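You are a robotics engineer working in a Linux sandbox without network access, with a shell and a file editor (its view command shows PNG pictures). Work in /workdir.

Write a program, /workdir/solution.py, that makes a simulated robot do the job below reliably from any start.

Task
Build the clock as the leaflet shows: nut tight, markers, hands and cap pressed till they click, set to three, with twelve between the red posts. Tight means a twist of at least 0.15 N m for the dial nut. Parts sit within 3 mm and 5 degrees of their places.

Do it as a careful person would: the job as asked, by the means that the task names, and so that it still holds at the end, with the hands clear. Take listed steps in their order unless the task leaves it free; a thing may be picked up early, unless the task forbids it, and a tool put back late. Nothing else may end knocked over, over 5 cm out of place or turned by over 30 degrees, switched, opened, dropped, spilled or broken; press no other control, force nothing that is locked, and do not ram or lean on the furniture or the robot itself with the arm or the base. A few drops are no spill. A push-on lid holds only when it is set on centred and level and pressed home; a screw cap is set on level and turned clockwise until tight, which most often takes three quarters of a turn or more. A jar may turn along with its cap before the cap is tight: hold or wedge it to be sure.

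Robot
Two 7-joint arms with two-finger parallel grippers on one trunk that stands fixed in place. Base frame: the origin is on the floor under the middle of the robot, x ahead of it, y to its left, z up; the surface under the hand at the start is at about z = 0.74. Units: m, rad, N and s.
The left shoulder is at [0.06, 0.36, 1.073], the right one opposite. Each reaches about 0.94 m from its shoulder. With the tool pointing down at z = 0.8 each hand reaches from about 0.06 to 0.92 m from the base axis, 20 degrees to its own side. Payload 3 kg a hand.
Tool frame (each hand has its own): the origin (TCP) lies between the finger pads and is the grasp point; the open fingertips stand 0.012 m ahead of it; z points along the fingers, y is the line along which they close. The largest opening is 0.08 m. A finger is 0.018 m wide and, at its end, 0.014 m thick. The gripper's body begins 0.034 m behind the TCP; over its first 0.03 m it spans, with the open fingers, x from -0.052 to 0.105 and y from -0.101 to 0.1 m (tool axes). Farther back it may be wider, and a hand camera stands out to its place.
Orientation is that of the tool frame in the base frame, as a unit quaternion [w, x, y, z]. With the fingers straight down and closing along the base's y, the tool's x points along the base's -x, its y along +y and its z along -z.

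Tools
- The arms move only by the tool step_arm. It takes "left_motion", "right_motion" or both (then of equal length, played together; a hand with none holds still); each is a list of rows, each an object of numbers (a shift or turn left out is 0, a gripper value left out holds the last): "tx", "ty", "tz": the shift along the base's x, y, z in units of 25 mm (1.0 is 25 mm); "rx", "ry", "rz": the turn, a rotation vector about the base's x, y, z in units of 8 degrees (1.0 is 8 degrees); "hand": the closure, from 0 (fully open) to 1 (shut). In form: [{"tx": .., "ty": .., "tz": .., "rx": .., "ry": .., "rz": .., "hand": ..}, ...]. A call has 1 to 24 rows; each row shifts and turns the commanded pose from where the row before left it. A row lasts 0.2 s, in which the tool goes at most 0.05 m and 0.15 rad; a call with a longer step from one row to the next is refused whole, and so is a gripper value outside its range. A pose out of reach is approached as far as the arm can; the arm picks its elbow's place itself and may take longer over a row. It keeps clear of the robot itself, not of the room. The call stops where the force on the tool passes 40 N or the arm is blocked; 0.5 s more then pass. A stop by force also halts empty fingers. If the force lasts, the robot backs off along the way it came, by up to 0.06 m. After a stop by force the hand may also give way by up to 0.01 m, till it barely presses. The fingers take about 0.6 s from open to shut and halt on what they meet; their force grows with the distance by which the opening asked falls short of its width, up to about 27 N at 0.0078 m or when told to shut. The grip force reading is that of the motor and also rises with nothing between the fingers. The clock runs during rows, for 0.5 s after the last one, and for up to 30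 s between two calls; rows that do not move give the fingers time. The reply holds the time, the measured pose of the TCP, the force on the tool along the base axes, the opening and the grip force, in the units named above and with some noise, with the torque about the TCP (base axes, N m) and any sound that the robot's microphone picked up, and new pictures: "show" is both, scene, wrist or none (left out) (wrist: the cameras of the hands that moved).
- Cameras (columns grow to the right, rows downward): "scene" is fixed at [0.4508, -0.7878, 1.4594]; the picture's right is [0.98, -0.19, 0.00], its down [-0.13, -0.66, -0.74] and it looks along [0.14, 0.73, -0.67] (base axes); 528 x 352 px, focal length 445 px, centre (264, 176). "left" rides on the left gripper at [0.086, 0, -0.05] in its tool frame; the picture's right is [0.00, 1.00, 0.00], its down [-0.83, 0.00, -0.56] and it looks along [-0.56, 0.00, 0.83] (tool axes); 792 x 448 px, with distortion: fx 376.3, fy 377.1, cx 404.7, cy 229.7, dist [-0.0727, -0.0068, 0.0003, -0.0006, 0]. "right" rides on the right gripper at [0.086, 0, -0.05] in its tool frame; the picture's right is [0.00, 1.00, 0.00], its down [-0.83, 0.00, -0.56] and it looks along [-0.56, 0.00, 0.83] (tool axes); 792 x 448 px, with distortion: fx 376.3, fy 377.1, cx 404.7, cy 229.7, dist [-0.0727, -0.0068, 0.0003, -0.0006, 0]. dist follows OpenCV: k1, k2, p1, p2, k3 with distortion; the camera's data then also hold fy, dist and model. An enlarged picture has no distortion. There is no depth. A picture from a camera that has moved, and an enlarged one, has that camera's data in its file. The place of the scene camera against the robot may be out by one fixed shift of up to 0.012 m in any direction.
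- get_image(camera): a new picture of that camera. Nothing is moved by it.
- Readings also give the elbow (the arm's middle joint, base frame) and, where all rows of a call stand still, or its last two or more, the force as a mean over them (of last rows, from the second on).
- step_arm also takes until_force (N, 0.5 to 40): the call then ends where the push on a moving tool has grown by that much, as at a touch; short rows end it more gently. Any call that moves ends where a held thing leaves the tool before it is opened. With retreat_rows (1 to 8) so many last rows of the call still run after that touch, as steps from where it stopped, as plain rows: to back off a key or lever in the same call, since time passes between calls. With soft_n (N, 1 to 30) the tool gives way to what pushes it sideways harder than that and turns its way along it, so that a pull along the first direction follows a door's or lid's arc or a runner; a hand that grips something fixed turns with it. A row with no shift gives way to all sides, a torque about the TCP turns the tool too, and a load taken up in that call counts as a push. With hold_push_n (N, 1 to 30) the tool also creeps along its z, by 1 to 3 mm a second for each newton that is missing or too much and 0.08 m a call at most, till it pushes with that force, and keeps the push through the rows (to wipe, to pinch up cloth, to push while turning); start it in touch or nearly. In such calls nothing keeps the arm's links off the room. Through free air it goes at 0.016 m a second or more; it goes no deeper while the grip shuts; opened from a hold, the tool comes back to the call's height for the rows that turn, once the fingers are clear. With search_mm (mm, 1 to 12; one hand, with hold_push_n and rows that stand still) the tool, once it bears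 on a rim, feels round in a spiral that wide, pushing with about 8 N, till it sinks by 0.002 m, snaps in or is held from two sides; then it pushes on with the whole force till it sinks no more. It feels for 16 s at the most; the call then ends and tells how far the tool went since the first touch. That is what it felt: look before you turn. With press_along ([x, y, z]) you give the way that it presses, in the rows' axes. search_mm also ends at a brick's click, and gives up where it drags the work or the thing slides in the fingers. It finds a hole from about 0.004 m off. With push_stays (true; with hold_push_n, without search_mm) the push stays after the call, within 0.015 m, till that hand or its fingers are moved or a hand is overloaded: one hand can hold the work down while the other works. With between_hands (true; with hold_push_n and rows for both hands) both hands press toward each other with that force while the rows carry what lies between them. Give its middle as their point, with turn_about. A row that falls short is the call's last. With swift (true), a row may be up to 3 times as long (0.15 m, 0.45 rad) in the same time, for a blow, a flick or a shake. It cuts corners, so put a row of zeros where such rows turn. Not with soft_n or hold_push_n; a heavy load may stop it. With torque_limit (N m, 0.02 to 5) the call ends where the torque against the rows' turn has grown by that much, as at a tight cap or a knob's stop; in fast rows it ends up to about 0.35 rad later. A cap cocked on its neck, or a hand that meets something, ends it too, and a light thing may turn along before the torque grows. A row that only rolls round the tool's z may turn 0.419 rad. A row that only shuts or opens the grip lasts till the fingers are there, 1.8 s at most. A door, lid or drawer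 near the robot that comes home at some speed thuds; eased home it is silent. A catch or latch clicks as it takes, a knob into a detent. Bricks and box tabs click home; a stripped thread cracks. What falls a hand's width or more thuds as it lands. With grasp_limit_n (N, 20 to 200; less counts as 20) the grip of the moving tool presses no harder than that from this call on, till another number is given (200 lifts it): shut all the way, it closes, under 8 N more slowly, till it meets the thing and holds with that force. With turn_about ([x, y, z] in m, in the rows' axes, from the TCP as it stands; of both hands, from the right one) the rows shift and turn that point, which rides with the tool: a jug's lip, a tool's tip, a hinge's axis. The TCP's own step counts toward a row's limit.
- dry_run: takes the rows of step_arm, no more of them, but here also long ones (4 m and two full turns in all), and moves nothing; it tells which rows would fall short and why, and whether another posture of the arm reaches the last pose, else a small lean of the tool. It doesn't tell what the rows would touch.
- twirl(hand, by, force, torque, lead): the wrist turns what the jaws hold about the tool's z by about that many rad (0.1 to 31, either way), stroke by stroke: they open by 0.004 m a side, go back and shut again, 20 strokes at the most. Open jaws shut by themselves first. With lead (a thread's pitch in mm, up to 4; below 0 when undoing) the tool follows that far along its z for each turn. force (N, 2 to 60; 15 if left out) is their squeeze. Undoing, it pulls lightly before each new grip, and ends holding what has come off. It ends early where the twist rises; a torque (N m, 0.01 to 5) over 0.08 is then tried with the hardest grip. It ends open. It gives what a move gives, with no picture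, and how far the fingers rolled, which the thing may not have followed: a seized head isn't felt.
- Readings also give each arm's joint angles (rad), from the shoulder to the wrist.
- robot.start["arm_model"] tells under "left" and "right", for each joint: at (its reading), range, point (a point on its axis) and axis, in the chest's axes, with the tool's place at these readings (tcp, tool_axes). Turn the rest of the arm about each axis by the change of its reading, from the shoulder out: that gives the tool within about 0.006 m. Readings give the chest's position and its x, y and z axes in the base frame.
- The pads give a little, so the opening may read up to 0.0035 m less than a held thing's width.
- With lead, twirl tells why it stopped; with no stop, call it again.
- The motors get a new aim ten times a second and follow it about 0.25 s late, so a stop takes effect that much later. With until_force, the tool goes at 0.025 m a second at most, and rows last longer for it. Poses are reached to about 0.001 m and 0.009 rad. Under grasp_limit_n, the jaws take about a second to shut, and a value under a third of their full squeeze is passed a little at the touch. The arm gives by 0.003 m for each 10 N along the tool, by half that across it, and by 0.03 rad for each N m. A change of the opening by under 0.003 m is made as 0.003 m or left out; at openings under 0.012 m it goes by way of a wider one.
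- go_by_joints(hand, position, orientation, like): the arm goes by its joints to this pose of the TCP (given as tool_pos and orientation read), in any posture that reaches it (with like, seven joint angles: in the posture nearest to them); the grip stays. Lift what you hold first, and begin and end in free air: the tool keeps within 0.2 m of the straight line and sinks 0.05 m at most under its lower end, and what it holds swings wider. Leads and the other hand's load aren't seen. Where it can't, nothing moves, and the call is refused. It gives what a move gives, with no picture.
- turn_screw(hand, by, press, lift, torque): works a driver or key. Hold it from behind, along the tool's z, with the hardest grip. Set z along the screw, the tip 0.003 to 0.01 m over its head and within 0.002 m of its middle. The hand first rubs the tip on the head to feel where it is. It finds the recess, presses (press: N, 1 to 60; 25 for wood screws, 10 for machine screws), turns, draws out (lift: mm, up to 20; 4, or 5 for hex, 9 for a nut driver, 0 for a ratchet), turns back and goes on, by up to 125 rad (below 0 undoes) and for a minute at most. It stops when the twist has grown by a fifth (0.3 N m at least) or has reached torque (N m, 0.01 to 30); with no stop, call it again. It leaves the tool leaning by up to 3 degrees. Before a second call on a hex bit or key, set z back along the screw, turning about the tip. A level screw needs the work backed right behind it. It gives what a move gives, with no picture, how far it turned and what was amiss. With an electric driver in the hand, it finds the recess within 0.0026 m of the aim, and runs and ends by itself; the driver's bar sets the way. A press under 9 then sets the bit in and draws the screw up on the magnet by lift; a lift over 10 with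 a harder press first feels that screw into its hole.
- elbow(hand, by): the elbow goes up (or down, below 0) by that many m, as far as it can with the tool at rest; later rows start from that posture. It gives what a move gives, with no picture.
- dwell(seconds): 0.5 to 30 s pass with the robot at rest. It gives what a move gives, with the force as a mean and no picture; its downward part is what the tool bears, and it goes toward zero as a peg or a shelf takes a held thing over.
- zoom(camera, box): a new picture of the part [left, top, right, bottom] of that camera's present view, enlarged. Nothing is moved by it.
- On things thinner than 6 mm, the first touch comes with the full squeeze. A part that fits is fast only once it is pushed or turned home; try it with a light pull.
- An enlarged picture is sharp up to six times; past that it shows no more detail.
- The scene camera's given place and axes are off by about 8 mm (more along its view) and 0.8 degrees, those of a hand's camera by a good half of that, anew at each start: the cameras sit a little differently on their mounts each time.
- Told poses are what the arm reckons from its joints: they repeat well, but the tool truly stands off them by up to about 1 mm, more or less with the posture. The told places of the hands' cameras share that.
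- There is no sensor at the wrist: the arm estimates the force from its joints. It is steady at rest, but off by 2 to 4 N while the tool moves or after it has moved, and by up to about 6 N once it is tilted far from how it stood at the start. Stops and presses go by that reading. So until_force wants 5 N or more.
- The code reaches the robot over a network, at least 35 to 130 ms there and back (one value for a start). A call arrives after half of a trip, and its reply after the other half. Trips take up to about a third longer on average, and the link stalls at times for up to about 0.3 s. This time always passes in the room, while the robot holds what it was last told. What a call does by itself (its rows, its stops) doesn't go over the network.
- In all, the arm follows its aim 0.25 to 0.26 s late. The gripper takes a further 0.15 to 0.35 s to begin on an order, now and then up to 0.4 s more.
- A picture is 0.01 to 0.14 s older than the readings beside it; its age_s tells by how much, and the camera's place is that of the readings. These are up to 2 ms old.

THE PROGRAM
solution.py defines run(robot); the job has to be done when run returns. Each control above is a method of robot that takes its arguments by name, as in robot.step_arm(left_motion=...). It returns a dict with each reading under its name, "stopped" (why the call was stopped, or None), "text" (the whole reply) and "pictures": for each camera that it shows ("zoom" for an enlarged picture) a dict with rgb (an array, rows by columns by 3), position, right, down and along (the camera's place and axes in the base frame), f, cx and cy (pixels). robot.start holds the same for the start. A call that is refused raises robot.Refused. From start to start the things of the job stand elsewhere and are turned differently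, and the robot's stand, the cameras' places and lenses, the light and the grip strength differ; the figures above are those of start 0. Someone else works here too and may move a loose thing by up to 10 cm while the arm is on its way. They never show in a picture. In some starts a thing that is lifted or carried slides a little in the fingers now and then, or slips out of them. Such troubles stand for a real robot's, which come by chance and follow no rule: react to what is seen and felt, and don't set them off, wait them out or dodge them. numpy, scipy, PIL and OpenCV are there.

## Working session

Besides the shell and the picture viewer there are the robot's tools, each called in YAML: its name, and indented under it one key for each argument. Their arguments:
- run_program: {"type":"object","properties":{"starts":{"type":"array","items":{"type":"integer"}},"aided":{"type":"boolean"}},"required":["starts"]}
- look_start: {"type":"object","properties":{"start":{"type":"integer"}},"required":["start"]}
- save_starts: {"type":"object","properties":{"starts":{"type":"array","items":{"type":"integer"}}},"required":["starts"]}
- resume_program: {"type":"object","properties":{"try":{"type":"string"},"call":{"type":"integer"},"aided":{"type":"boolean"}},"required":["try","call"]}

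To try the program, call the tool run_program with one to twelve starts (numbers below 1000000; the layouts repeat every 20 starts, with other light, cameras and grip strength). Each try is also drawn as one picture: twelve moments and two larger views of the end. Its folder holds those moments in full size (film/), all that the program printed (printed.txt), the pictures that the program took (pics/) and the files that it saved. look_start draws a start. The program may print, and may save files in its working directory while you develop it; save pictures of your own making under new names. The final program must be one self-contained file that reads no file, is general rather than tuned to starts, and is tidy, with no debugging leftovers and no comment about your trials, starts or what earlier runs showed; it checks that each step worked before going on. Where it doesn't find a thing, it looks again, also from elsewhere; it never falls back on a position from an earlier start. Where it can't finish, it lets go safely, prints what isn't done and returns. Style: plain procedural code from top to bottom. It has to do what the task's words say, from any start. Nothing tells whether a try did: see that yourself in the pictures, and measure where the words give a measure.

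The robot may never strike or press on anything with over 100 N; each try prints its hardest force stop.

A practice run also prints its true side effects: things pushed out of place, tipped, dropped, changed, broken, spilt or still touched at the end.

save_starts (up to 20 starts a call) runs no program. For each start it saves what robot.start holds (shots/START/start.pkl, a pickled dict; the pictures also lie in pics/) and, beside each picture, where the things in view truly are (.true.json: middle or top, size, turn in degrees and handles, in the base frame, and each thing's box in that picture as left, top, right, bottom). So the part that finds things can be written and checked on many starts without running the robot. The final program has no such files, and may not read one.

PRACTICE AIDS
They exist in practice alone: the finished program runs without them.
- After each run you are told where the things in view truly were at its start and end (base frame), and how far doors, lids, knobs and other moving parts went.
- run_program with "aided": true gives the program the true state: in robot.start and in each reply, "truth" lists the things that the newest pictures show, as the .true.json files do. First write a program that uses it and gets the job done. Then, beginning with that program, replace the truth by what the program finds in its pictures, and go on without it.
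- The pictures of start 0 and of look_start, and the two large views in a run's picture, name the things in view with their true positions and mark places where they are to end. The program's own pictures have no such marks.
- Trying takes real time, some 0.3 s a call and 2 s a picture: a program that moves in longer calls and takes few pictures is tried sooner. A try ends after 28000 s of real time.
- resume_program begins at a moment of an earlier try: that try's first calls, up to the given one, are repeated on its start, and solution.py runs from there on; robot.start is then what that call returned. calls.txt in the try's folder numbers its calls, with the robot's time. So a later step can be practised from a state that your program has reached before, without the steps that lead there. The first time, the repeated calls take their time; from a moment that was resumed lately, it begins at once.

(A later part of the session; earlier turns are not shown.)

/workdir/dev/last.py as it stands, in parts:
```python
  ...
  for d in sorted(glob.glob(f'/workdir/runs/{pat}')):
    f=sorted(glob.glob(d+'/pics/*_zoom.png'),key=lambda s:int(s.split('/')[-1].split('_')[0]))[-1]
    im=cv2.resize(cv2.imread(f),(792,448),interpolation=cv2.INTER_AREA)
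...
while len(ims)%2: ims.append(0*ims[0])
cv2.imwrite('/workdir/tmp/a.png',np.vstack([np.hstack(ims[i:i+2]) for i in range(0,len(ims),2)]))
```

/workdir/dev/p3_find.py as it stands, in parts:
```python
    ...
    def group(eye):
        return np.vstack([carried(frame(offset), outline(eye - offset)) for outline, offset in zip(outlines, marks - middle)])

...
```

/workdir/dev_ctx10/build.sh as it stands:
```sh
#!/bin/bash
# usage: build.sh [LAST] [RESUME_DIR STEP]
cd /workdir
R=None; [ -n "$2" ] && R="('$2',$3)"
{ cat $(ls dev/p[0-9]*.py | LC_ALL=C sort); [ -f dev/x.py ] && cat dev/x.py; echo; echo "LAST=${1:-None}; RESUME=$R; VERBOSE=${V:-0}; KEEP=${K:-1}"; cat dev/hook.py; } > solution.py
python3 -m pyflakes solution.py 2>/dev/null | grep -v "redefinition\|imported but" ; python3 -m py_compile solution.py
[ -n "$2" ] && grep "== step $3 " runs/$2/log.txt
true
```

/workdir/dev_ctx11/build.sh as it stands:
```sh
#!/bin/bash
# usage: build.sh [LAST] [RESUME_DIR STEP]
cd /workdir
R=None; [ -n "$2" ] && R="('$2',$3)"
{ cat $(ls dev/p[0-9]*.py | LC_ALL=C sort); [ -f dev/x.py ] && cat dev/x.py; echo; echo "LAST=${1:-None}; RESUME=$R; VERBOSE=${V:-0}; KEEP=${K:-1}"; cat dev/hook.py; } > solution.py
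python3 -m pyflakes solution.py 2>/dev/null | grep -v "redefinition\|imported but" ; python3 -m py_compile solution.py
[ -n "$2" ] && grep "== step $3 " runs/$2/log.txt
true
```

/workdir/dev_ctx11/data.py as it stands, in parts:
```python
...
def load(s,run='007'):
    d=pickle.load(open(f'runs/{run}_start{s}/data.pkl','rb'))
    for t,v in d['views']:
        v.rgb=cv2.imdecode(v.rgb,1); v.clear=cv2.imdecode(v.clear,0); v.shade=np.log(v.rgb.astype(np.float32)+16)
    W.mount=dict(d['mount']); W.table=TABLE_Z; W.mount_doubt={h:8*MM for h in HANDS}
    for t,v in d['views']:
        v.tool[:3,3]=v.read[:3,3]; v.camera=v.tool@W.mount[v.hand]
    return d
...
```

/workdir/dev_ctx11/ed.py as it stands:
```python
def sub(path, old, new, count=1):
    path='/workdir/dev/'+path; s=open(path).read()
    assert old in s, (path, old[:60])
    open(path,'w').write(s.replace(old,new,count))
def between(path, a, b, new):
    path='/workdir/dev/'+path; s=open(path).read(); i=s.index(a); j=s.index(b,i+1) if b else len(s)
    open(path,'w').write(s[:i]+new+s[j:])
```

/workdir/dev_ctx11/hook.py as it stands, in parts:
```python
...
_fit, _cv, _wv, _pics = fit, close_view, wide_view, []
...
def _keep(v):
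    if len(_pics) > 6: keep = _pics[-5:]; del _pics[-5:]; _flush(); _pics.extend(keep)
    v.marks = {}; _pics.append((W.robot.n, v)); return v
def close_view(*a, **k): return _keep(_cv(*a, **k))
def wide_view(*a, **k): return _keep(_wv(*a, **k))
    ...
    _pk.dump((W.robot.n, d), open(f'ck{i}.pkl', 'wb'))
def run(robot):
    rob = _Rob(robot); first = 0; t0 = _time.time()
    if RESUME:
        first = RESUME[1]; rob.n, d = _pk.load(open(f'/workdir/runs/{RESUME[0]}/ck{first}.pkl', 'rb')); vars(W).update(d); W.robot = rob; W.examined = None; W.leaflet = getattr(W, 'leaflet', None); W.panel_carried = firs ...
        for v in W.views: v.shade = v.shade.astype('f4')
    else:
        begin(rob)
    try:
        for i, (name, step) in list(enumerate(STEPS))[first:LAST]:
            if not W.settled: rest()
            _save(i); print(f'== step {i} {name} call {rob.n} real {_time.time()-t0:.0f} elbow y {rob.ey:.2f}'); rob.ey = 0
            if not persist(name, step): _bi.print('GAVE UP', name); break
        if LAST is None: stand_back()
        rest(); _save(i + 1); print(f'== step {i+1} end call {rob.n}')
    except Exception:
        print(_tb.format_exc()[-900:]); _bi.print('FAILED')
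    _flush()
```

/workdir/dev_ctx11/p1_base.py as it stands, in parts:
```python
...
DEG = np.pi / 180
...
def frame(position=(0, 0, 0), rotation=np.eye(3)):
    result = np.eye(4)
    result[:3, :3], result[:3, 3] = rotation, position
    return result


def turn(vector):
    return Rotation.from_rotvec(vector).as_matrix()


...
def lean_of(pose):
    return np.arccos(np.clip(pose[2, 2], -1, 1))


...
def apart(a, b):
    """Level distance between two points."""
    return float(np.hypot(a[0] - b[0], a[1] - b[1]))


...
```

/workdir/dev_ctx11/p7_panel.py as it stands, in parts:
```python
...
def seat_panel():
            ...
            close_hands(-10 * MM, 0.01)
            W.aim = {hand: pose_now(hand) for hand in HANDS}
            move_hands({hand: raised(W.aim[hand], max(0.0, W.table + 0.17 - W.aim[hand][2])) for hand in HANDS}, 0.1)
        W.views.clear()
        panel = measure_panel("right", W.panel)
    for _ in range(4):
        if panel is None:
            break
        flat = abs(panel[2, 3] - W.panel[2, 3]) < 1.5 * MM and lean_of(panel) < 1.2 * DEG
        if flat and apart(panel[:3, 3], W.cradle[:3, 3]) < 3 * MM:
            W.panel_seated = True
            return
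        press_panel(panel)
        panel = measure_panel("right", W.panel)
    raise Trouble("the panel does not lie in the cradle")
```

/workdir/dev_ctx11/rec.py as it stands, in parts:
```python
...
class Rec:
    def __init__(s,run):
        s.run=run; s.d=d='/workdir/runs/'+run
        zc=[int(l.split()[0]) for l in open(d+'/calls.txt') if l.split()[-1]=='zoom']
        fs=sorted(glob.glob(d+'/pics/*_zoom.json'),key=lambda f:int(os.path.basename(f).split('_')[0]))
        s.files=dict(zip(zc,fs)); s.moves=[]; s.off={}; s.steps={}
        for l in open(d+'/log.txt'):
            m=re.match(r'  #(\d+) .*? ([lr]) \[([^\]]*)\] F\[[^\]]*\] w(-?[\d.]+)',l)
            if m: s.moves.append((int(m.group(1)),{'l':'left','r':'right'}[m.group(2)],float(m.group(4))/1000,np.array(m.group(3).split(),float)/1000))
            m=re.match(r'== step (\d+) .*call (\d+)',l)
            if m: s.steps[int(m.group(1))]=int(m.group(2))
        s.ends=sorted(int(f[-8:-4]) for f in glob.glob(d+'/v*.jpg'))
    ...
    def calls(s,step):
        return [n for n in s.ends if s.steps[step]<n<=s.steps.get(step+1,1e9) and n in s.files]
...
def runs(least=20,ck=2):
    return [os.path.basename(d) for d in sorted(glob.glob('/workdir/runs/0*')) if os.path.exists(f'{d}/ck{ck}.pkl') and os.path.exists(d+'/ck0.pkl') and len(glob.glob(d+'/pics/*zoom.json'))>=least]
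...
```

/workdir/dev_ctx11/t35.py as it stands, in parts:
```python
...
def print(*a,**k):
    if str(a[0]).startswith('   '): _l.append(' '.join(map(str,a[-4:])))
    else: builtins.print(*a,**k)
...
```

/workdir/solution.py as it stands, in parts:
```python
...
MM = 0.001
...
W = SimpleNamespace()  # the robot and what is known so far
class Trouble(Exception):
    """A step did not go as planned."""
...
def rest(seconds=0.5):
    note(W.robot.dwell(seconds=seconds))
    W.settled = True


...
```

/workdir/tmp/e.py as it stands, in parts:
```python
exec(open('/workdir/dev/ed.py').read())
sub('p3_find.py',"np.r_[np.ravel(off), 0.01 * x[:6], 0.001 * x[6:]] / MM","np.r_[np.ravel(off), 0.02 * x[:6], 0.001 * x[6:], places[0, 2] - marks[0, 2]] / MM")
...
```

```bash
cd /workdir; cat > dev/t52.py <<'E'
import glob,re,collections,numpy as np
D=collections.defaultdict(list)
for f in sorted(glob.glob('/workdir/runs/0[4-9]*/log.txt')):
    run=f.split('/')[-2]
    if int(run[:3])<47: continue
    for l in open(f):
        if not l.startswith('   '): continue
        w=re.sub(r'\[[^\]]*\]','V',l).split()
        k=w[0]
        try:
            if k=='cradle': D['cradle '+(w[1] if w[1]=='again' else '')].append((float(w[-1]),run))
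            elif k=='movement' and w[1]!='down': D['movement '+(w[1] if w[1]=='again' else '')].append((float(w[-1]),run))
            elif k=='held': D['held '+(w[1] if w[1]=='movement' else '')].append((float(w[-1]),run))
            elif k in('shaft','sits','blade'): D[k].append((float(w[-2]),run))
            elif k in('panel','carried','dial','hole','final'): D[k].append((float(w[-1]),run))
            elif k=='stayed': D[k].append((max(float(w[2]),float(w[4])),run))
            elif k=='part': D['part '+w[1]].append((float(w[-2]),run))
            elif k=='mount': D[k].append((-float(w[-1]),run))
        except Exception as e: print(l)
for k,v in D.items():
    v.sort(); x=np.array([a for a,_ in v]); print(f'{k:15s} n={len(v):4d} med {np.median(x):.2f} p5 {np.percentile(x,5):.2f} low:',' '.join(f'{a:.2f}({r[:3]}/{r[9:]})' for a,r in v[:8]))
E
python3 dev/t52.py
```

```text
cradle          n= 133 med 0.96 p5 0.40 low: 0.26(055/125) 0.35(055/125) 0.36(055/125) 0.37(055/125) 0.37(055/125) 0.38(055/125) 0.40(055/125) 0.40(055/125)
movement        n= 145 med 0.88 p5 0.29 low: 0.19(051/106) 0.21(051/106) 0.24(051/106) 0.25(051/106) 0.26(051/106) 0.29(051/106) 0.29(051/106) 0.29(051/106)
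held movement   n= 129 med 0.76 p5 0.55 low: 0.46(055/139) 0.49(058/172) 0.51(055/132) 0.53(058/172) 0.54(051/101) 0.54(056/140) 0.55(051/117) 0.56(055/136)
cradle again    n=  65 med 0.93 p5 0.72 low: 0.50(055/125) 0.62(047/92) 0.63(051/101) 0.71(058/167) 0.74(056/149) 0.75(056/146) 0.81(047/86) 0.84(055/139)
part rubber     n= 113 med 0.84 p5 0.82 low: 0.11(051/110) 0.81(047/86) 0.81(055/134) 0.81(055/136) 0.81(062/179) 0.82(047/82) 0.82(047/92) 0.82(062/170)
held            n= 992 med 0.80 p5 0.57 low: 0.03(058/162) 0.07(047/94) 0.08(062/176) 0.15(051/110) 0.38(047/92) 0.40(058/168) 0.41(047/92) 0.41(055/128)
shaft           n= 549 med 0.81 p5 0.57 low: 0.00(062/170) 0.16(062/179) 0.18(055/139) 0.26(047/99) 0.30(062/176) 0.37(055/129) 0.41(056/145) 0.41(058/161)
sits            n= 361 med 0.73 p5 0.05 low: 0.00(056/149) 0.00(062/175) 0.05(055/128) 0.05(055/128) 0.05(055/128) 0.05(055/128) 0.05(055/128) 0.05(056/149)
panel           n= 145 med 1.00 p5 0.29 low: 0.15(047/89) 0.19(047/83) 0.21(047/83) 0.22(047/89) 0.22(047/89) 0.23(047/88) 0.23(047/89) 0.28(047/88)
carried         n= 547 med 0.87 p5 0.60 low: 0.28(055/134) 0.39(051/108) 0.40(047/94) 0.41(055/128) 0.42(047/92) 0.45(051/114) 0.53(051/101) 0.56(051/114)
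stayed          n=  52 med 0.71 p5 0.63 low: 0.60(055/134) 0.61(047/94) 0.62(055/128) 0.64(055/139) 0.65(062/179) 0.66(047/82) 0.66(051/117) 0.66(058/162)
part brass      n=  82 med 0.84 p5 0.80 low: 0.79(047/82) 0.80(047/89) 0.80(047/99) 0.80(055/139) 0.80(058/161) 0.81(047/80) 0.81(047/83) 0.81(047/88)
dial            n=1107 med 0.98 p5 0.91 low: 0.83(058/167) 0.84(047/92) 0.84(055/126) 0.85(058/167) 0.85(062/170) 0.86(062/170) 0.87(047/91) 0.87(055/126)
part dial       n=  85 med 0.81 p5 0.70 low: 0.01(058/166) 0.64(047/82) 0.68(058/167) 0.70(047/91) 0.70(056/146) 0.70(062/179) 0.71(056/143) 0.72(047/99)
part large      n= 330 med 0.92 p5 0.90 low: 0.86(056/143) 0.87(058/163) 0.88(058/163) 0.89(047/80) 0.89(047/88) 0.89(047/88) 0.89(056/143) 0.89(058/161)
hole            n= 492 med 0.96 p5 0.67 low: 0.58(058/163) 0.58(058/167) 0.58(062/175) 0.62(047/91) 0.62(047/92) 0.62(055/121) 0.62(056/154) 0.62(058/168)
part small      n= 727 med 0.95 p5 0.53 low: 0.13(062/179) 0.18(055/128) 0.19(055/128) 0.19(055/128) 0.21(055/128) 0.21(055/128) 0.21(055/128) 0.21(055/128)
part hour       n=  68 med 0.88 p5 0.81 low: 0.02(055/121) 0.56(056/154) 0.56(056/154) 0.80(047/91) 0.82(058/163) 0.85(047/80) 0.85(047/88) 0.85(055/121)
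blade           n= 158 med 1.00 p5 0.79 low: 0.65(047/92) 0.71(055/126) 0.75(056/154) 0.77(047/91) 0.77(062/175) 0.77(062/179) 0.79(047/99) 0.79(055/121)
part minute     n=  74 med 0.87 p5 0.84 low: 0.83(055/139) 0.83(058/162) 0.83(058/162) 0.84(047/82) 0.84(047/89) 0.84(047/99) 0.84(055/139) 0.84(056/148)
part cap        n=  76 med 0.94 p5 0.92 low: 0.92(047/88) 0.92(047/91) 0.92(055/129) 0.92(055/139) 0.92(056/154) 0.92(058/163) 0.92(062/173) 0.93(047/80)
final           n= 494 med 0.94 p5 0.80 low: 0.71(055/139) 0.71(056/154) 0.73(047/94) 0.75(047/88) 0.75(056/140) 0.75(058/162) 0.76(047/80) 0.76(062/170)
mount           n=  50 med -0.14 p5 -0.22 low: -0.29(058/167) -0.23(062/170) -0.22(062/176) -0.21(056/146) -0.21(058/162) -0.19(056/140) -0.19(058/161) -0.19(062/179)
movement again  n=  30 med 0.89 p5 0.82 low: 0.82(056/145) 0.82(058/172) 0.83(058/168) 0.85(056/140) 0.85(056/148) 0.85(056/149) 0.85(062/175) 0.85(065/186)
```

```bash
cd /workdir; for f in runs/05[5-9]*/log.txt runs/06*/log.txt; do echo -n "$(echo $f | cut -c6-17): "; grep "^   carried" $f | awk '{printf "%s ", $NF}'; echo; done | grep "0\.\|1\."; awk '/^== step 4 /,/^== step 5 /' runs/062_start170/log.txt | cut -c1-190 | tail -62
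```

```text
055_start121: 1.0 0.82 0.81 0.82 0.81 0.81 0.81 0.81 0.79 0.78 
055_start126: 0.86 0.81 0.79 0.8 0.81 0.81 0.81 0.81 0.77 0.78 
055_start128: 0.86 0.68 0.69 0.68 0.69 0.69 0.69 0.69 0.68 0.41 
055_start129: 0.86 0.68 0.66 0.65 0.67 0.66 0.65 0.66 0.65 0.65 0.64 0.64 
055_start132: 0.86 0.77 0.57 0.76 0.77 0.77 0.75 0.76 0.75 0.76 
055_start134: 0.82 0.61 0.61 0.61 0.61 0.61 0.61 0.28 
055_start136: 0.87 0.8 0.8 0.8 0.81 0.8 0.78 0.78 0.76 0.74 
055_start139: 0.85 0.67 0.65 0.67 0.69 0.69 0.68 0.67 0.67 0.68 
056_start140: 0.98 1.0 1.0 1.0 1.0 1.0 0.99 0.98 0.96 0.97 
056_start143: 1.0 1.0 1.0 1.0 1.0 1.0 1.0 0.98 0.98 0.96 
056_start145: 0.99 1.0 1.0 0.99 1.0 1.0 0.99 0.97 0.95 0.96 
056_start146: 1.0 1.0 1.0 1.0 1.0 1.0 1.0 0.98 0.98 0.97 
056_start148: 0.98 1.0 1.0 1.0 1.0 1.0 1.0 1.0 1.0 1.0 
056_start149: 1.0 1.0 1.0 0.99 0.99 1.0 1.0 0.99 0.99 0.96 
056_start154: 0.99 0.99 0.98 0.98 0.99 1.0 0.99 0.98 1.0 0.99 0.98 0.99 1.0 1.0 0.98 0.99 
056_start157: 0.99 0.99 0.98 0.98 1.0 0.99 1.0 0.99 1.0 0.99 
058_start161: 0.99 1.0 1.0 1.0 1.0 1.0 1.0 1.0 1.0 1.0 
058_start162: 0.99 1.0 0.99 1.0 1.0 1.0 0.99 0.99 0.96 0.97 
058_start163: 0.98 1.0 1.0 1.0 1.0 1.0 0.99 0.98 0.97 0.98 
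058_start166: 0.98 1.0 1.0 1.0 1.0 0.99 1.0 0.98 0.98 0.98 
058_start167: 0.99 0.99 0.97 0.99 0.96 0.99 0.97 0.97 0.97 0.97 
058_start168: 0.99 1.0 1.0 1.0 1.0 1.0 1.0 1.0 0.99 0.98 
058_start172: 1.0 1.0 1.0 0.99 1.0 1.0 1.0 0.99 0.96 0.96 
058_start174: 0.99 1.0 1.0 1.0 1.0 1.0 1.0 1.0 1.0 1.0 
062_start169: 0.99 1.0 1.0 1.0 1.0 0.99 0.99 0.99 0.96 0.96 
062_start170: 0.99 1.0 1.0 1.0 1.0 1.0 1.0 1.0 1.0 1.0 1.0 1.0 1.0 1.0 1.0 1.0 
062_start171: 0.99 1.0 1.0 1.0 1.0 1.0 0.99 0.97 0.97 0.97 
062_start173: 0.98 1.0 1.0 1.0 1.0 1.0 1.0 1.0 0.99 0.98 
062_start175: 0.99 1.0 0.99 0.98 1.0 1.0 1.0 1.0 0.99 0.99 1.0 0.99 0.99 0.99 1.0 1.0 0.98 0.99 0.99 0.99 0.97 0.97 
062_start176: 0.98 0.99 0.99 0.99 1.0 1.0 1.0 0.99 0.96 0.95 
062_start177: 1.0 0.99 1.0 0.99 0.98 0.99 1.0 1.0 0.99 0.99 
062_start179: 1.0 1.0 1.0 1.0 1.0 1.0 0.99 0.98 0.97 0.97 
   panel [ 532.22 -365.79  795.2 ] [ 0.01  0.05 -2.2 ] 1.0
   spare [(np.float64(0.108), 38), (np.float64(0.324), 108)]
  #139 t196 step_arm 1{'hand': 1.0}  l [ 500.   349.8 1199.9] F[-1.  1. -1.] w0.0 
  #140 t198 step_arm 1{'hand': 0.0}  r [ 522.1 -361.5  956. ] F[-0.  0. -1.] w79.9 
  #141 t200 step_arm 4  r [ 517.2 -470.4  893.9] F[1. 1. 2.] w79.9 
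  #142 t204 go_by_joints 0 [-0.42  0.1   0.14  2.46  0.27  0.65 -2.02] r [ 517.1 -472.2  894.7] F[-1. -0.  0.] w79.9 
  #143 t207 step_arm 15  l [ 417.7 -131.2  894.7] F[-4.  3.  0.] w0.0 
  #144 t213 go_by_joints 0 [ 1.08  0.34 -0.14  2.27 -0.1   0.15 -2.89] l [ 417.6 -130.7  894.7] F[-2. -1.  1.] w0.0 
  #145 t214 step_arm 4  l [ 498.1 -250.7  893.9] F[-2.  2.  2.] w0.0 
  #146 t216 step_arm 4  l [ 498.1 -250.9  814.9] F[-1.  2.  1.] w0.0 r [ 516.9 -472.1  815.2] F[0. 2. 1.] w79.9 
   carried [ 532.01 -365.63  797.1 ] [-0.21  0.15  1.9 ] [-0.32 -0.06 -1.27] 0.99
  #149 t220 step_arm 11 {'until_force': 8} l [ 498.3 -251.2  794.2] F[-1.  1.  1.] w0.0 
  #150 t222 step_arm 11 {'until_force': 8} r [ 516.7 -472.5  794.6] F[ 0. -0.  1.] w79.9 
  #152 t225 step_arm 2  l [ 498.5 -257.4  794.9] F[-1.  4.  1.] w0.0 r [ 516.2 -465.7  794.7] F[ 0. -2.  0.] w79.9 
  #154 t227 step_arm 1  l [ 498.9 -258.2  794.9] F[-2.  6.  2.] w0.0 r [ 516.3 -465.8  794.8] F[-0. -4.  0.] w79.9 
  #156 t228 step_arm 1  l [ 498.9 -257.9  794.9] F[-2.  7.  2.] w0.0 r [ 515.9 -465.4  795. ] F[ 0. -5.  0.] w79.9 
  #158 t230 step_arm 1  l [ 499.2 -258.4  794.9] F[-2.  9.  2.] w0.0 r [ 516.  -465.6  795.2] F[ 0. -6.  0.] w79.9 
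  #160 t232 step_arm 1  l [ 499.2 -258.9  794.8] F[-4. 11.  3.] w0.0 r [ 516.  -465.6  795. ] F[ 1. -8.  0.] w79.9 
  #162 t234 step_arm 1  l [ 499.5 -258.7  794.6] F[-3. 11.  3.] w0.0 r [ 516.3 -465.2  795.8] F[  1. -10.   0.] w79.9 
  #164 t236 step_arm 1  l [ 499.6 -259.2  794.5] F[-4. 14.  4.] w0.0 r [ 516.3 -465.1  795.9] F[  2. -13.   1.] w79.9 
  #166 t238 step_arm 1  l [ 499.7 -259.3  794.6] F[-3. 14.  4.] w0.0 r [ 516.1 -465.2  795.5] F[  2. -12.   0.] w79.9 
  #168 t240 step_arm 1  l [ 499.8 -259.6  794.5] F[-4. 16.  4.] w0.0 r [ 516.1 -465.   796.2] F[  2. -15.   1.] w79.9 
  #170 t242 step_arm 1  l [ 500.  -260.1  794.5] F[-4. 18.  5.] w0.0 r [ 516.2 -465.   796.3] F[  2. -15.   1.] w79.9 
   squeeze [17.76 16.64]
   carried [ 532.67 -365.3   797.55] [0.45 0.48 2.36] [-0.85 -0.12 -1.83] 1.0
  #173 t246 step_arm 10  l [ 500.2 -259.4  848.3] F[-3. 18. -2.] w0.0 r [ 516.5 -464.   853.5] F[  2. -16.  -0.] w79.9 
   carried [ 532.96 -364.3   853.68] [ 0.29  1.01 -1.66] [-1.64 -0.15 -1.9 ] 1.0
  #176 t249 step_arm 7  l [ 488.3 -186.6  854.7] F[-4. 16.  1.] w0.0 r [ 514.4 -390.3  852.5] F[  2. -15.   1.] w79.9 
   carried [ 525.8  -290.05  855.92] [-0.44 -0.15  0.58] [ 0.14 -0.04  0.97] 1.0
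   stayed [-2.  2.  0.] 0.54 [-1.  1.  0.] 0.7
  #180 t254 step_arm 15  l [473.7 -17.1 853.8] F[-3. 14. -2.] w0.0 r [ 500.7 -220.5  851.6] F[  1. -15.  -1.] w79.9 
   carried [ 511.71 -119.85  854.93] [-0.1   0.67 -0.42] [0.02 0.12 1.4 ] 1.0
  #183 t257 step_arm 5  l [474.  -17.6 842.3] F[-4. 15.  1.] w0.0 r [ 500.2 -221.4  840.3] F[  2. -15.   0.] w79.9 
   carried [ 511.5  -120.91  843.67] [-0.31 -0.39  0.33] [0.21 0.   0.98] 1.0
  #186 t261 step_arm 9  l [474.8 -17.6 818.5] F[-4. 16.  5.] w0.0 r [ 501.1 -221.3  817.7] F[  1. -14.   3.] w79.9 
   carried [ 512.58 -120.91  820.52] [ 0.77 -0.4   1.38] [-0.   -0.49  1.13] 1.0
  #189 t264 step_arm 3  l [474.9 -17.2 812.3] F[-0. 16.  3.] w0.0 r [ 499.9 -220.   810.9] F[  0. -13.   5.] w79.9 
   carried [ 510.81 -120.64  820.03] [-1.   -0.12  5.89] [-0.63 -7.16  0.68] 1.0
  #192 t268 step_arm 2  l [474.5 -17.3 816.3] F[ 0. 16. -0.] w0.0 r [ 499.  -220.   814.3] F[ -1. -13.   0.] w79.7 
   carried [ 510.18 -120.83  823.94] [-1.62 -0.31  4.8 ] [-0.46 -7.18  0.53] 1.0
  #195 t273 step_arm 9  l [475.6 -18.1 817.7] F[-2. 16.  2.] w0.0 r [ 501.6 -220.9  811.5] F[ -1. -15.   0.] w79.9 
   carried [ 512.88 -121.27  820.09] [ 0.27 -0.75  0.95] [0.04 0.07 0.94] 1.0
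  #198 t275 step_arm 3  l [476.1 -17.7 812.7] F[ 0. 16.  4.] w0.0 r [ 501.  -220.   805.2] F[ -2. -12.   2.] w79.9 
   carried [ 511.82 -121.34  820.02] [-0.78 -0.82  5.88] [-0.15 -6.79  0.55] 1.0
  #201 t278 step_arm 2  l [475.  -17.6 816.1] F[ 2. 15. -1.] w0.0 r [ 500.6 -219.8  809.6] F[ -2. -13.  -0.] w79.9 
   carried [ 511.43 -120.82  823.45] [-1.18 -0.3   4.31] [-0.26 -5.81  0.58] 1.0
  #204 t283 step_arm 7  l [474.  -17.  817.2] F[-1. 15.  0.] w0.0 r [ 500.8 -218.8  805.5] F[ -1. -14.   0.] w79.9 
   carried [ 511.92 -119.88  818.82] [-0.29 -0.06 -0.33] [0.63 0.52 1.28] 1.0
  #207 t285 step_arm 3  l [475.3 -16.6 810.2] F[-1. 16. -1.] w0.0 r [ 500.6 -218.6  802.3] F[ -2. -15.  -0.] w79.9 
   carried [ 512.48 -119.69  813.71] [ 0.28  0.13 -0.43] [-0.38  0.46  0.89] 1.0
  #210 t288 step_arm 3  l [474.5 -16.8 804.6] F[-2. 15.  1.] w0.0 r [ 501.7 -219.   796. ] F[ -0. -11.   1.] w79.9 
   carried [ 512.15 -119.95  808.41] [0.35 0.57 1.07] [-0.16 -0.51  1.26] 1.0
  #213 t290 step_arm 3  l [473.9 -17.4 798.8] F[-1. 14.  1.] w0.0 r [ 501.2 -219.1  790.5] F[ 2. -9.  4.] w79.9 
   carried [ 512.25 -119.92  804.83] [0.44 0.6  2.48] [-1.75 -0.43  1.82] 1.0
  #216 t294 step_arm 6  l [472.8 -12.8 800.9] F[-0.  0.  1.] w0.0 r [ 501.  -225.5  789.1] F[-0.  1.  1.] w79.9 
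  #217 t296 step_arm 7  l [472.1 -12.7 910. ] F[-1.  2. -1.] w0.0 r [ 500.5 -225.5  910.5] F[-1. -0.  0.] w79.9 
  #218 t300 go_by_joints 0 [ 0.52  0.21  0.2   2.33  0.22  0.42 -0.21] l [472.9 -12.8 910.3] F[-0.  1.  1.] w0.0 
  #219 t302 go_by_joints 0 [ 0.03 -0.38 -0.01  2.14  0.    1.38  0.02] l [ 500.2  350.  1200.4] F[-2. -0.  0.] w0.0 
  #220 t304 step_arm 4  r [ 502.9 -117.2  960.6] F[ 0.  0. -1.] w79.9 
  #221 t307 go_by_joints 0 [0.33 0.14 0.14 2.16 0.11 1.08 0.4 ] r [ 502.6 -117.   961.1] F[-1.  1. -1.] w79.9 
   panel [ 511.71 -120.16  800.53] [  -0.13    0.07 -178.72] 1.0
== step 5 brass washer call 223 real 153 elbow y 0.36
```

```bash
cd /workdir; cat > dev/fp.py <<'E'
import sys,glob,cv2,numpy as np,os
# fp.py run lo hi cols width : zoom pictures of a final run by call number
run,lo,hi,cols,w=sys.argv[1],*map(int,sys.argv[2:6]); d='/workdir/runs/'+run
zc=[(int(l.split()[0]),l.split()[1]) for l in open(d+'/calls.txt') if l.split()[-1]=='zoom']
fs=sorted(glob.glob(d+'/pics/*_zoom.png'),key=lambda f:int(os.path.basename(f).split('_')[0]))
ims=[cv2.putText(cv2.resize(cv2.imread(f),(w,int(w*.5657)),interpolation=cv2.INTER_AREA),f'#{n} {t}',(5,16),0,.5,(0,255,0),2) for (n,t),f in zip(zc,fs) if lo<=n<=hi]
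while len(ims)%cols: ims.append(0*ims[0])
cv2.imwrite('/workdir/tmp/a.png',np.vstack([np.hstack(ims[i:i+cols]) for i in range(0,len(ims),cols)]))
E
python3 dev/fp.py 064_start191 150 262 5 330; sed -n 170,262p runs/064_start191/calls.txt | awk '{printf "%s %s %s; ", $1,$2,substr($4,1,4)}'
```

```text
170 235.3 step; 171 236.4 dwel; 172 236.5 zoom; 173 239.9 step; 174 241.0 dwel; 175 241.1 zoom; 176 241.3 zoom; 177 244.9 step; 178 246.1 dwel; 179 246.2 zoom; 180 247.9 step; 181 249.0 dwel; 182 249.1 zoom; 183 251.6 step; 184 252.7 dwel; 185 252.8 zoom; 186 254.0 step; 187 255.1 dwel; 188 255.2 zoom; 189 256.5 step; 190 257.6 dwel; 191 257.7 zoom; 192 258.9 step; 193 260.0 dwel; 194 260.1 zoom; 195 262.2 step; 196 264.2 step; 197 269.1 go_b; 198 271.6 go_b; 199 273.0 step; 200 276.0 go_b; 201 277.1 dwel; 202 277.2 zoom; 203 278.6 step; 204 280.1 step; 205 281.0 step; 206 284.2 step; 207 285.9 step; 208 288.1 step; 209 289.3 step; 210 290.1 step; 211 291.3 step; 212 292.4 dwel; 213 292.5 zoom; 214 293.4 step; 215 294.6 step; 216 295.6 step; 217 299.0 step; 218 300.4 step; 219 302.6 step; 220 303.8 step; 221 304.6 step; 222 305.8 step; 223 306.9 dwel; 224 307.0 zoom; 225 307.9 step; 226 309.1 step; 227 310.2 step; 228 313.4 step; 229 315.1 step; 230 317.2 step; 231 318.4 step; 232 319.2 step; 233 320.4 step; 234 321.5 dwel; 235 321.8 zoom; 236 322.7 step; 237 324.0 step; 238 325.0 step; 239 328.2 step; 240 330.0 step; 241 332.2 step; 242 333.4 step; 243 334.2 step; 244 335.6 step; 245 336.6 dwel; 246 336.8 zoom; 247 338.0 dwel; 248 340.8 step; 249 344.2 step; 250 345.4 go_b; 251 346.5 dwel; 252 346.6 zoom; 253 348.9 step; 254 350.1 dwel; 255 350.1 zoom; 256 351.0 step; 257 353.8 go_b; 258 354.9 dwel; 259 355.0 zoom; 260 357.8 go_b; 261 360.4 step; 262 361.5 dwel; 
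```

View /workdir/tmp/a.png

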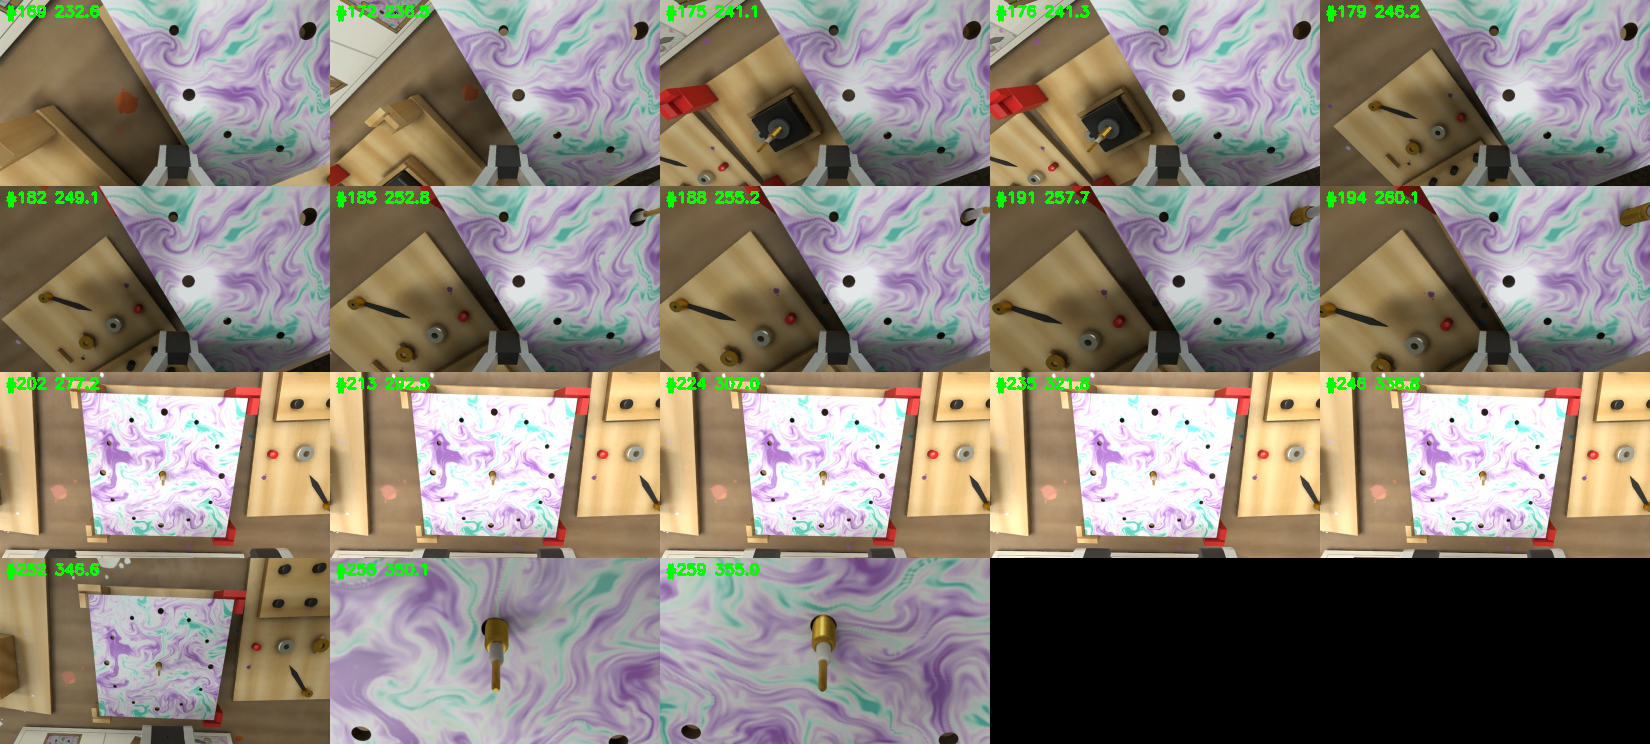

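```bash
cd /workdir; cat > dev/t53.py <<'E'
exec(open('/workdir/dev/rec.py').read())
out=[]
for run in runs(0,5):
    if int(run[:3])<47: continue
    d='/workdir/runs/'+run; st=pickle.load(open(d+'/ck5.pkl','rb'))[1]; on=False; ms=[]
    for l in open(d+'/log.txt'):
        if l.startswith('== step 4'): on=True
        if l.startswith('== step 5'): break
        m=re.match(r'   panel \[([^\]]*)\] \[([^\]]*)\] ([\d.]+)',l)
        if on and m:
            p=frame(np.array(m.group(1).split(),float)/1000,turn(np.array(m.group(2).split(),float)*DEG))
            if apart(p[:3,3],st['cradle'][:3,3])<.03: ms.append(f"{(p[2,3]-st['panel'][2,3])*1000:.1f}/{lean_of(p)/DEG:.1f}/{apart(p[:3,3],st['cradle'][:3,3])*1000:.1f}")
    out.append(run[9:]+': '+' '.join(ms))
print(' | '.join(out))
E
python3 dev/t53.py
```

```text
80: 0.7/0.0/0.8 | 82: 0.7/0.2/1.4 | 83: -0.4/0.1/1.0 | 86: 0.8/0.0/2.4 | 88: -0.1/0.0/0.4 | 89: 0.3/0.1/1.5 | 91: 0.8/0.2/1.0 | 92: 0.1/0.2/1.0 | 94: 0.7/0.0/0.3 | 99: 0.3/0.0/0.9 | 101: 0.6/0.1/0.8 | 103: 0.7/0.3/1.5 | 106: 0.4/0.2/1.3 | 108: 0.2/0.2/2.0 | 109: 0.3/0.0/0.6 | 110: -0.3/0.1/1.3 | 114: 0.9/0.1/1.2 | 116: 0.7/0.1/0.8 | 117: 0.5/0.0/1.9 | 119: 0.4/0.1/0.7 | 121: 0.3/0.1/2.6 | 126: 0.7/0.1/1.4 | 128: 0.6/0.5/0.4 | 129: 0.4/0.1/2.4 | 132: 0.4/0.2/2.0 | 134:  | 136: 0.7/0.1/1.6 | 139: 0.8/0.2/1.8 | 140: 0.5/0.1/2.0 | 143: 0.5/0.1/1.9 | 145: 0.9/0.1/0.5 | 146: 0.8/0.1/0.6 | 148: 1.1/0.1/1.1 | 149: 0.6/0.2/0.9 | 154: 0.6/0.1/2.4 | 157: 0.4/0.1/1.8 | 161: 0.6/0.0/1.3 | 162: 0.7/0.1/2.3 | 163: 0.6/0.1/1.5 | 166: 0.5/0.0/1.3 | 167: 1.1/0.5/0.5 | 168: 0.4/0.3/1.3 | 172: 0.5/0.1/2.1 | 174: 0.7/0.1/1.2 | 169: 0.2/0.0/0.9 | 170: 0.7/0.1/0.4 | 171: 0.8/0.1/1.7 | 173: 0.5/0.1/1.2 | 175: 0.7/0.1/0.9 | 176: -0.3/0.2/0.8 | 177: 0.4/0.1/1.3 | 179: 0.6/0.1/1.0
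```

```bash
cd /workdir; python3 - <<'E'
exec(open('dev/ed.py').read())
sub('p7_panel.py','''        flat = abs(panel[2, 3] - W.panel[2, 3]) < 1.5 * MM and lean_of(panel) < 1.2 * DEG
        if flat and apart(panel[:3, 3], W.cradle[:3, 3]) < 3 * MM:
''','''        if abs(panel[2, 3] - W.panel[2, 3]) < 2 * MM and lean_of(panel) < 1.2 * DEG:  # so low, it is between the guides
''')
sub('hook.py','''def close_view(*a, **k): return _keep(_cv(*a, **k))''','''_rng = None
def close_view(*a, **k):
    global _rng
    v = _keep(_cv(*a, **k))
    if CHAOS and W.attempt < 2:
        if _rng is None: _rng = np.random.default_rng(int(abs(W.lens['left'].f) * 1e4) + SEED)
        p = CHAOS * (0.3 if 7 <= _step <= 18 else 1) * (0.5 if W.attempt else 1) * (0.3 if _step < 2 else 1)
        u = _rng.random(); who = _tb.extract_stack()[-2].name
        if who in ('panel_in_hands',) and not MIDAIR: return v
        if u < p:
            print('   CHAOS blank', who); v.shade = cv2.GaussianBlur(v.shade, (0, 0), 30)
        elif u < 2 * p:
            print('   CHAOS raise', who); raise Trouble('injected in ' + who)
    return v''')
sub('hook.py','''def run(robot):
''','''def run(robot):
    global _step
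''')
sub('hook.py','''            if not W.settled: rest()
''','''            if not W.settled: rest()
            _step = i
''')
sub('build.sh','KEEP=${K:-1}"','KEEP=${K:-1}; CHAOS=${C:-0}; SEED=${S:-0}; MIDAIR=${M:-0}"')
E
C=0.07 K=0 dev/build.sh; tail -3 dev/build.sh; grep -n "^LAST=" solution.py
```

```text
python3 -m pyflakes solution.py 2>/dev/null | grep -v "redefinition\|imported but" ; python3 -m py_compile solution.py
[ -n "$2" ] && grep "== step $3 " runs/$2/log.txt
true
2452:LAST=None; RESUME=None; VERBOSE=0; KEEP=0; CHAOS=0.07; SEED=0; MIDAIR=0
```

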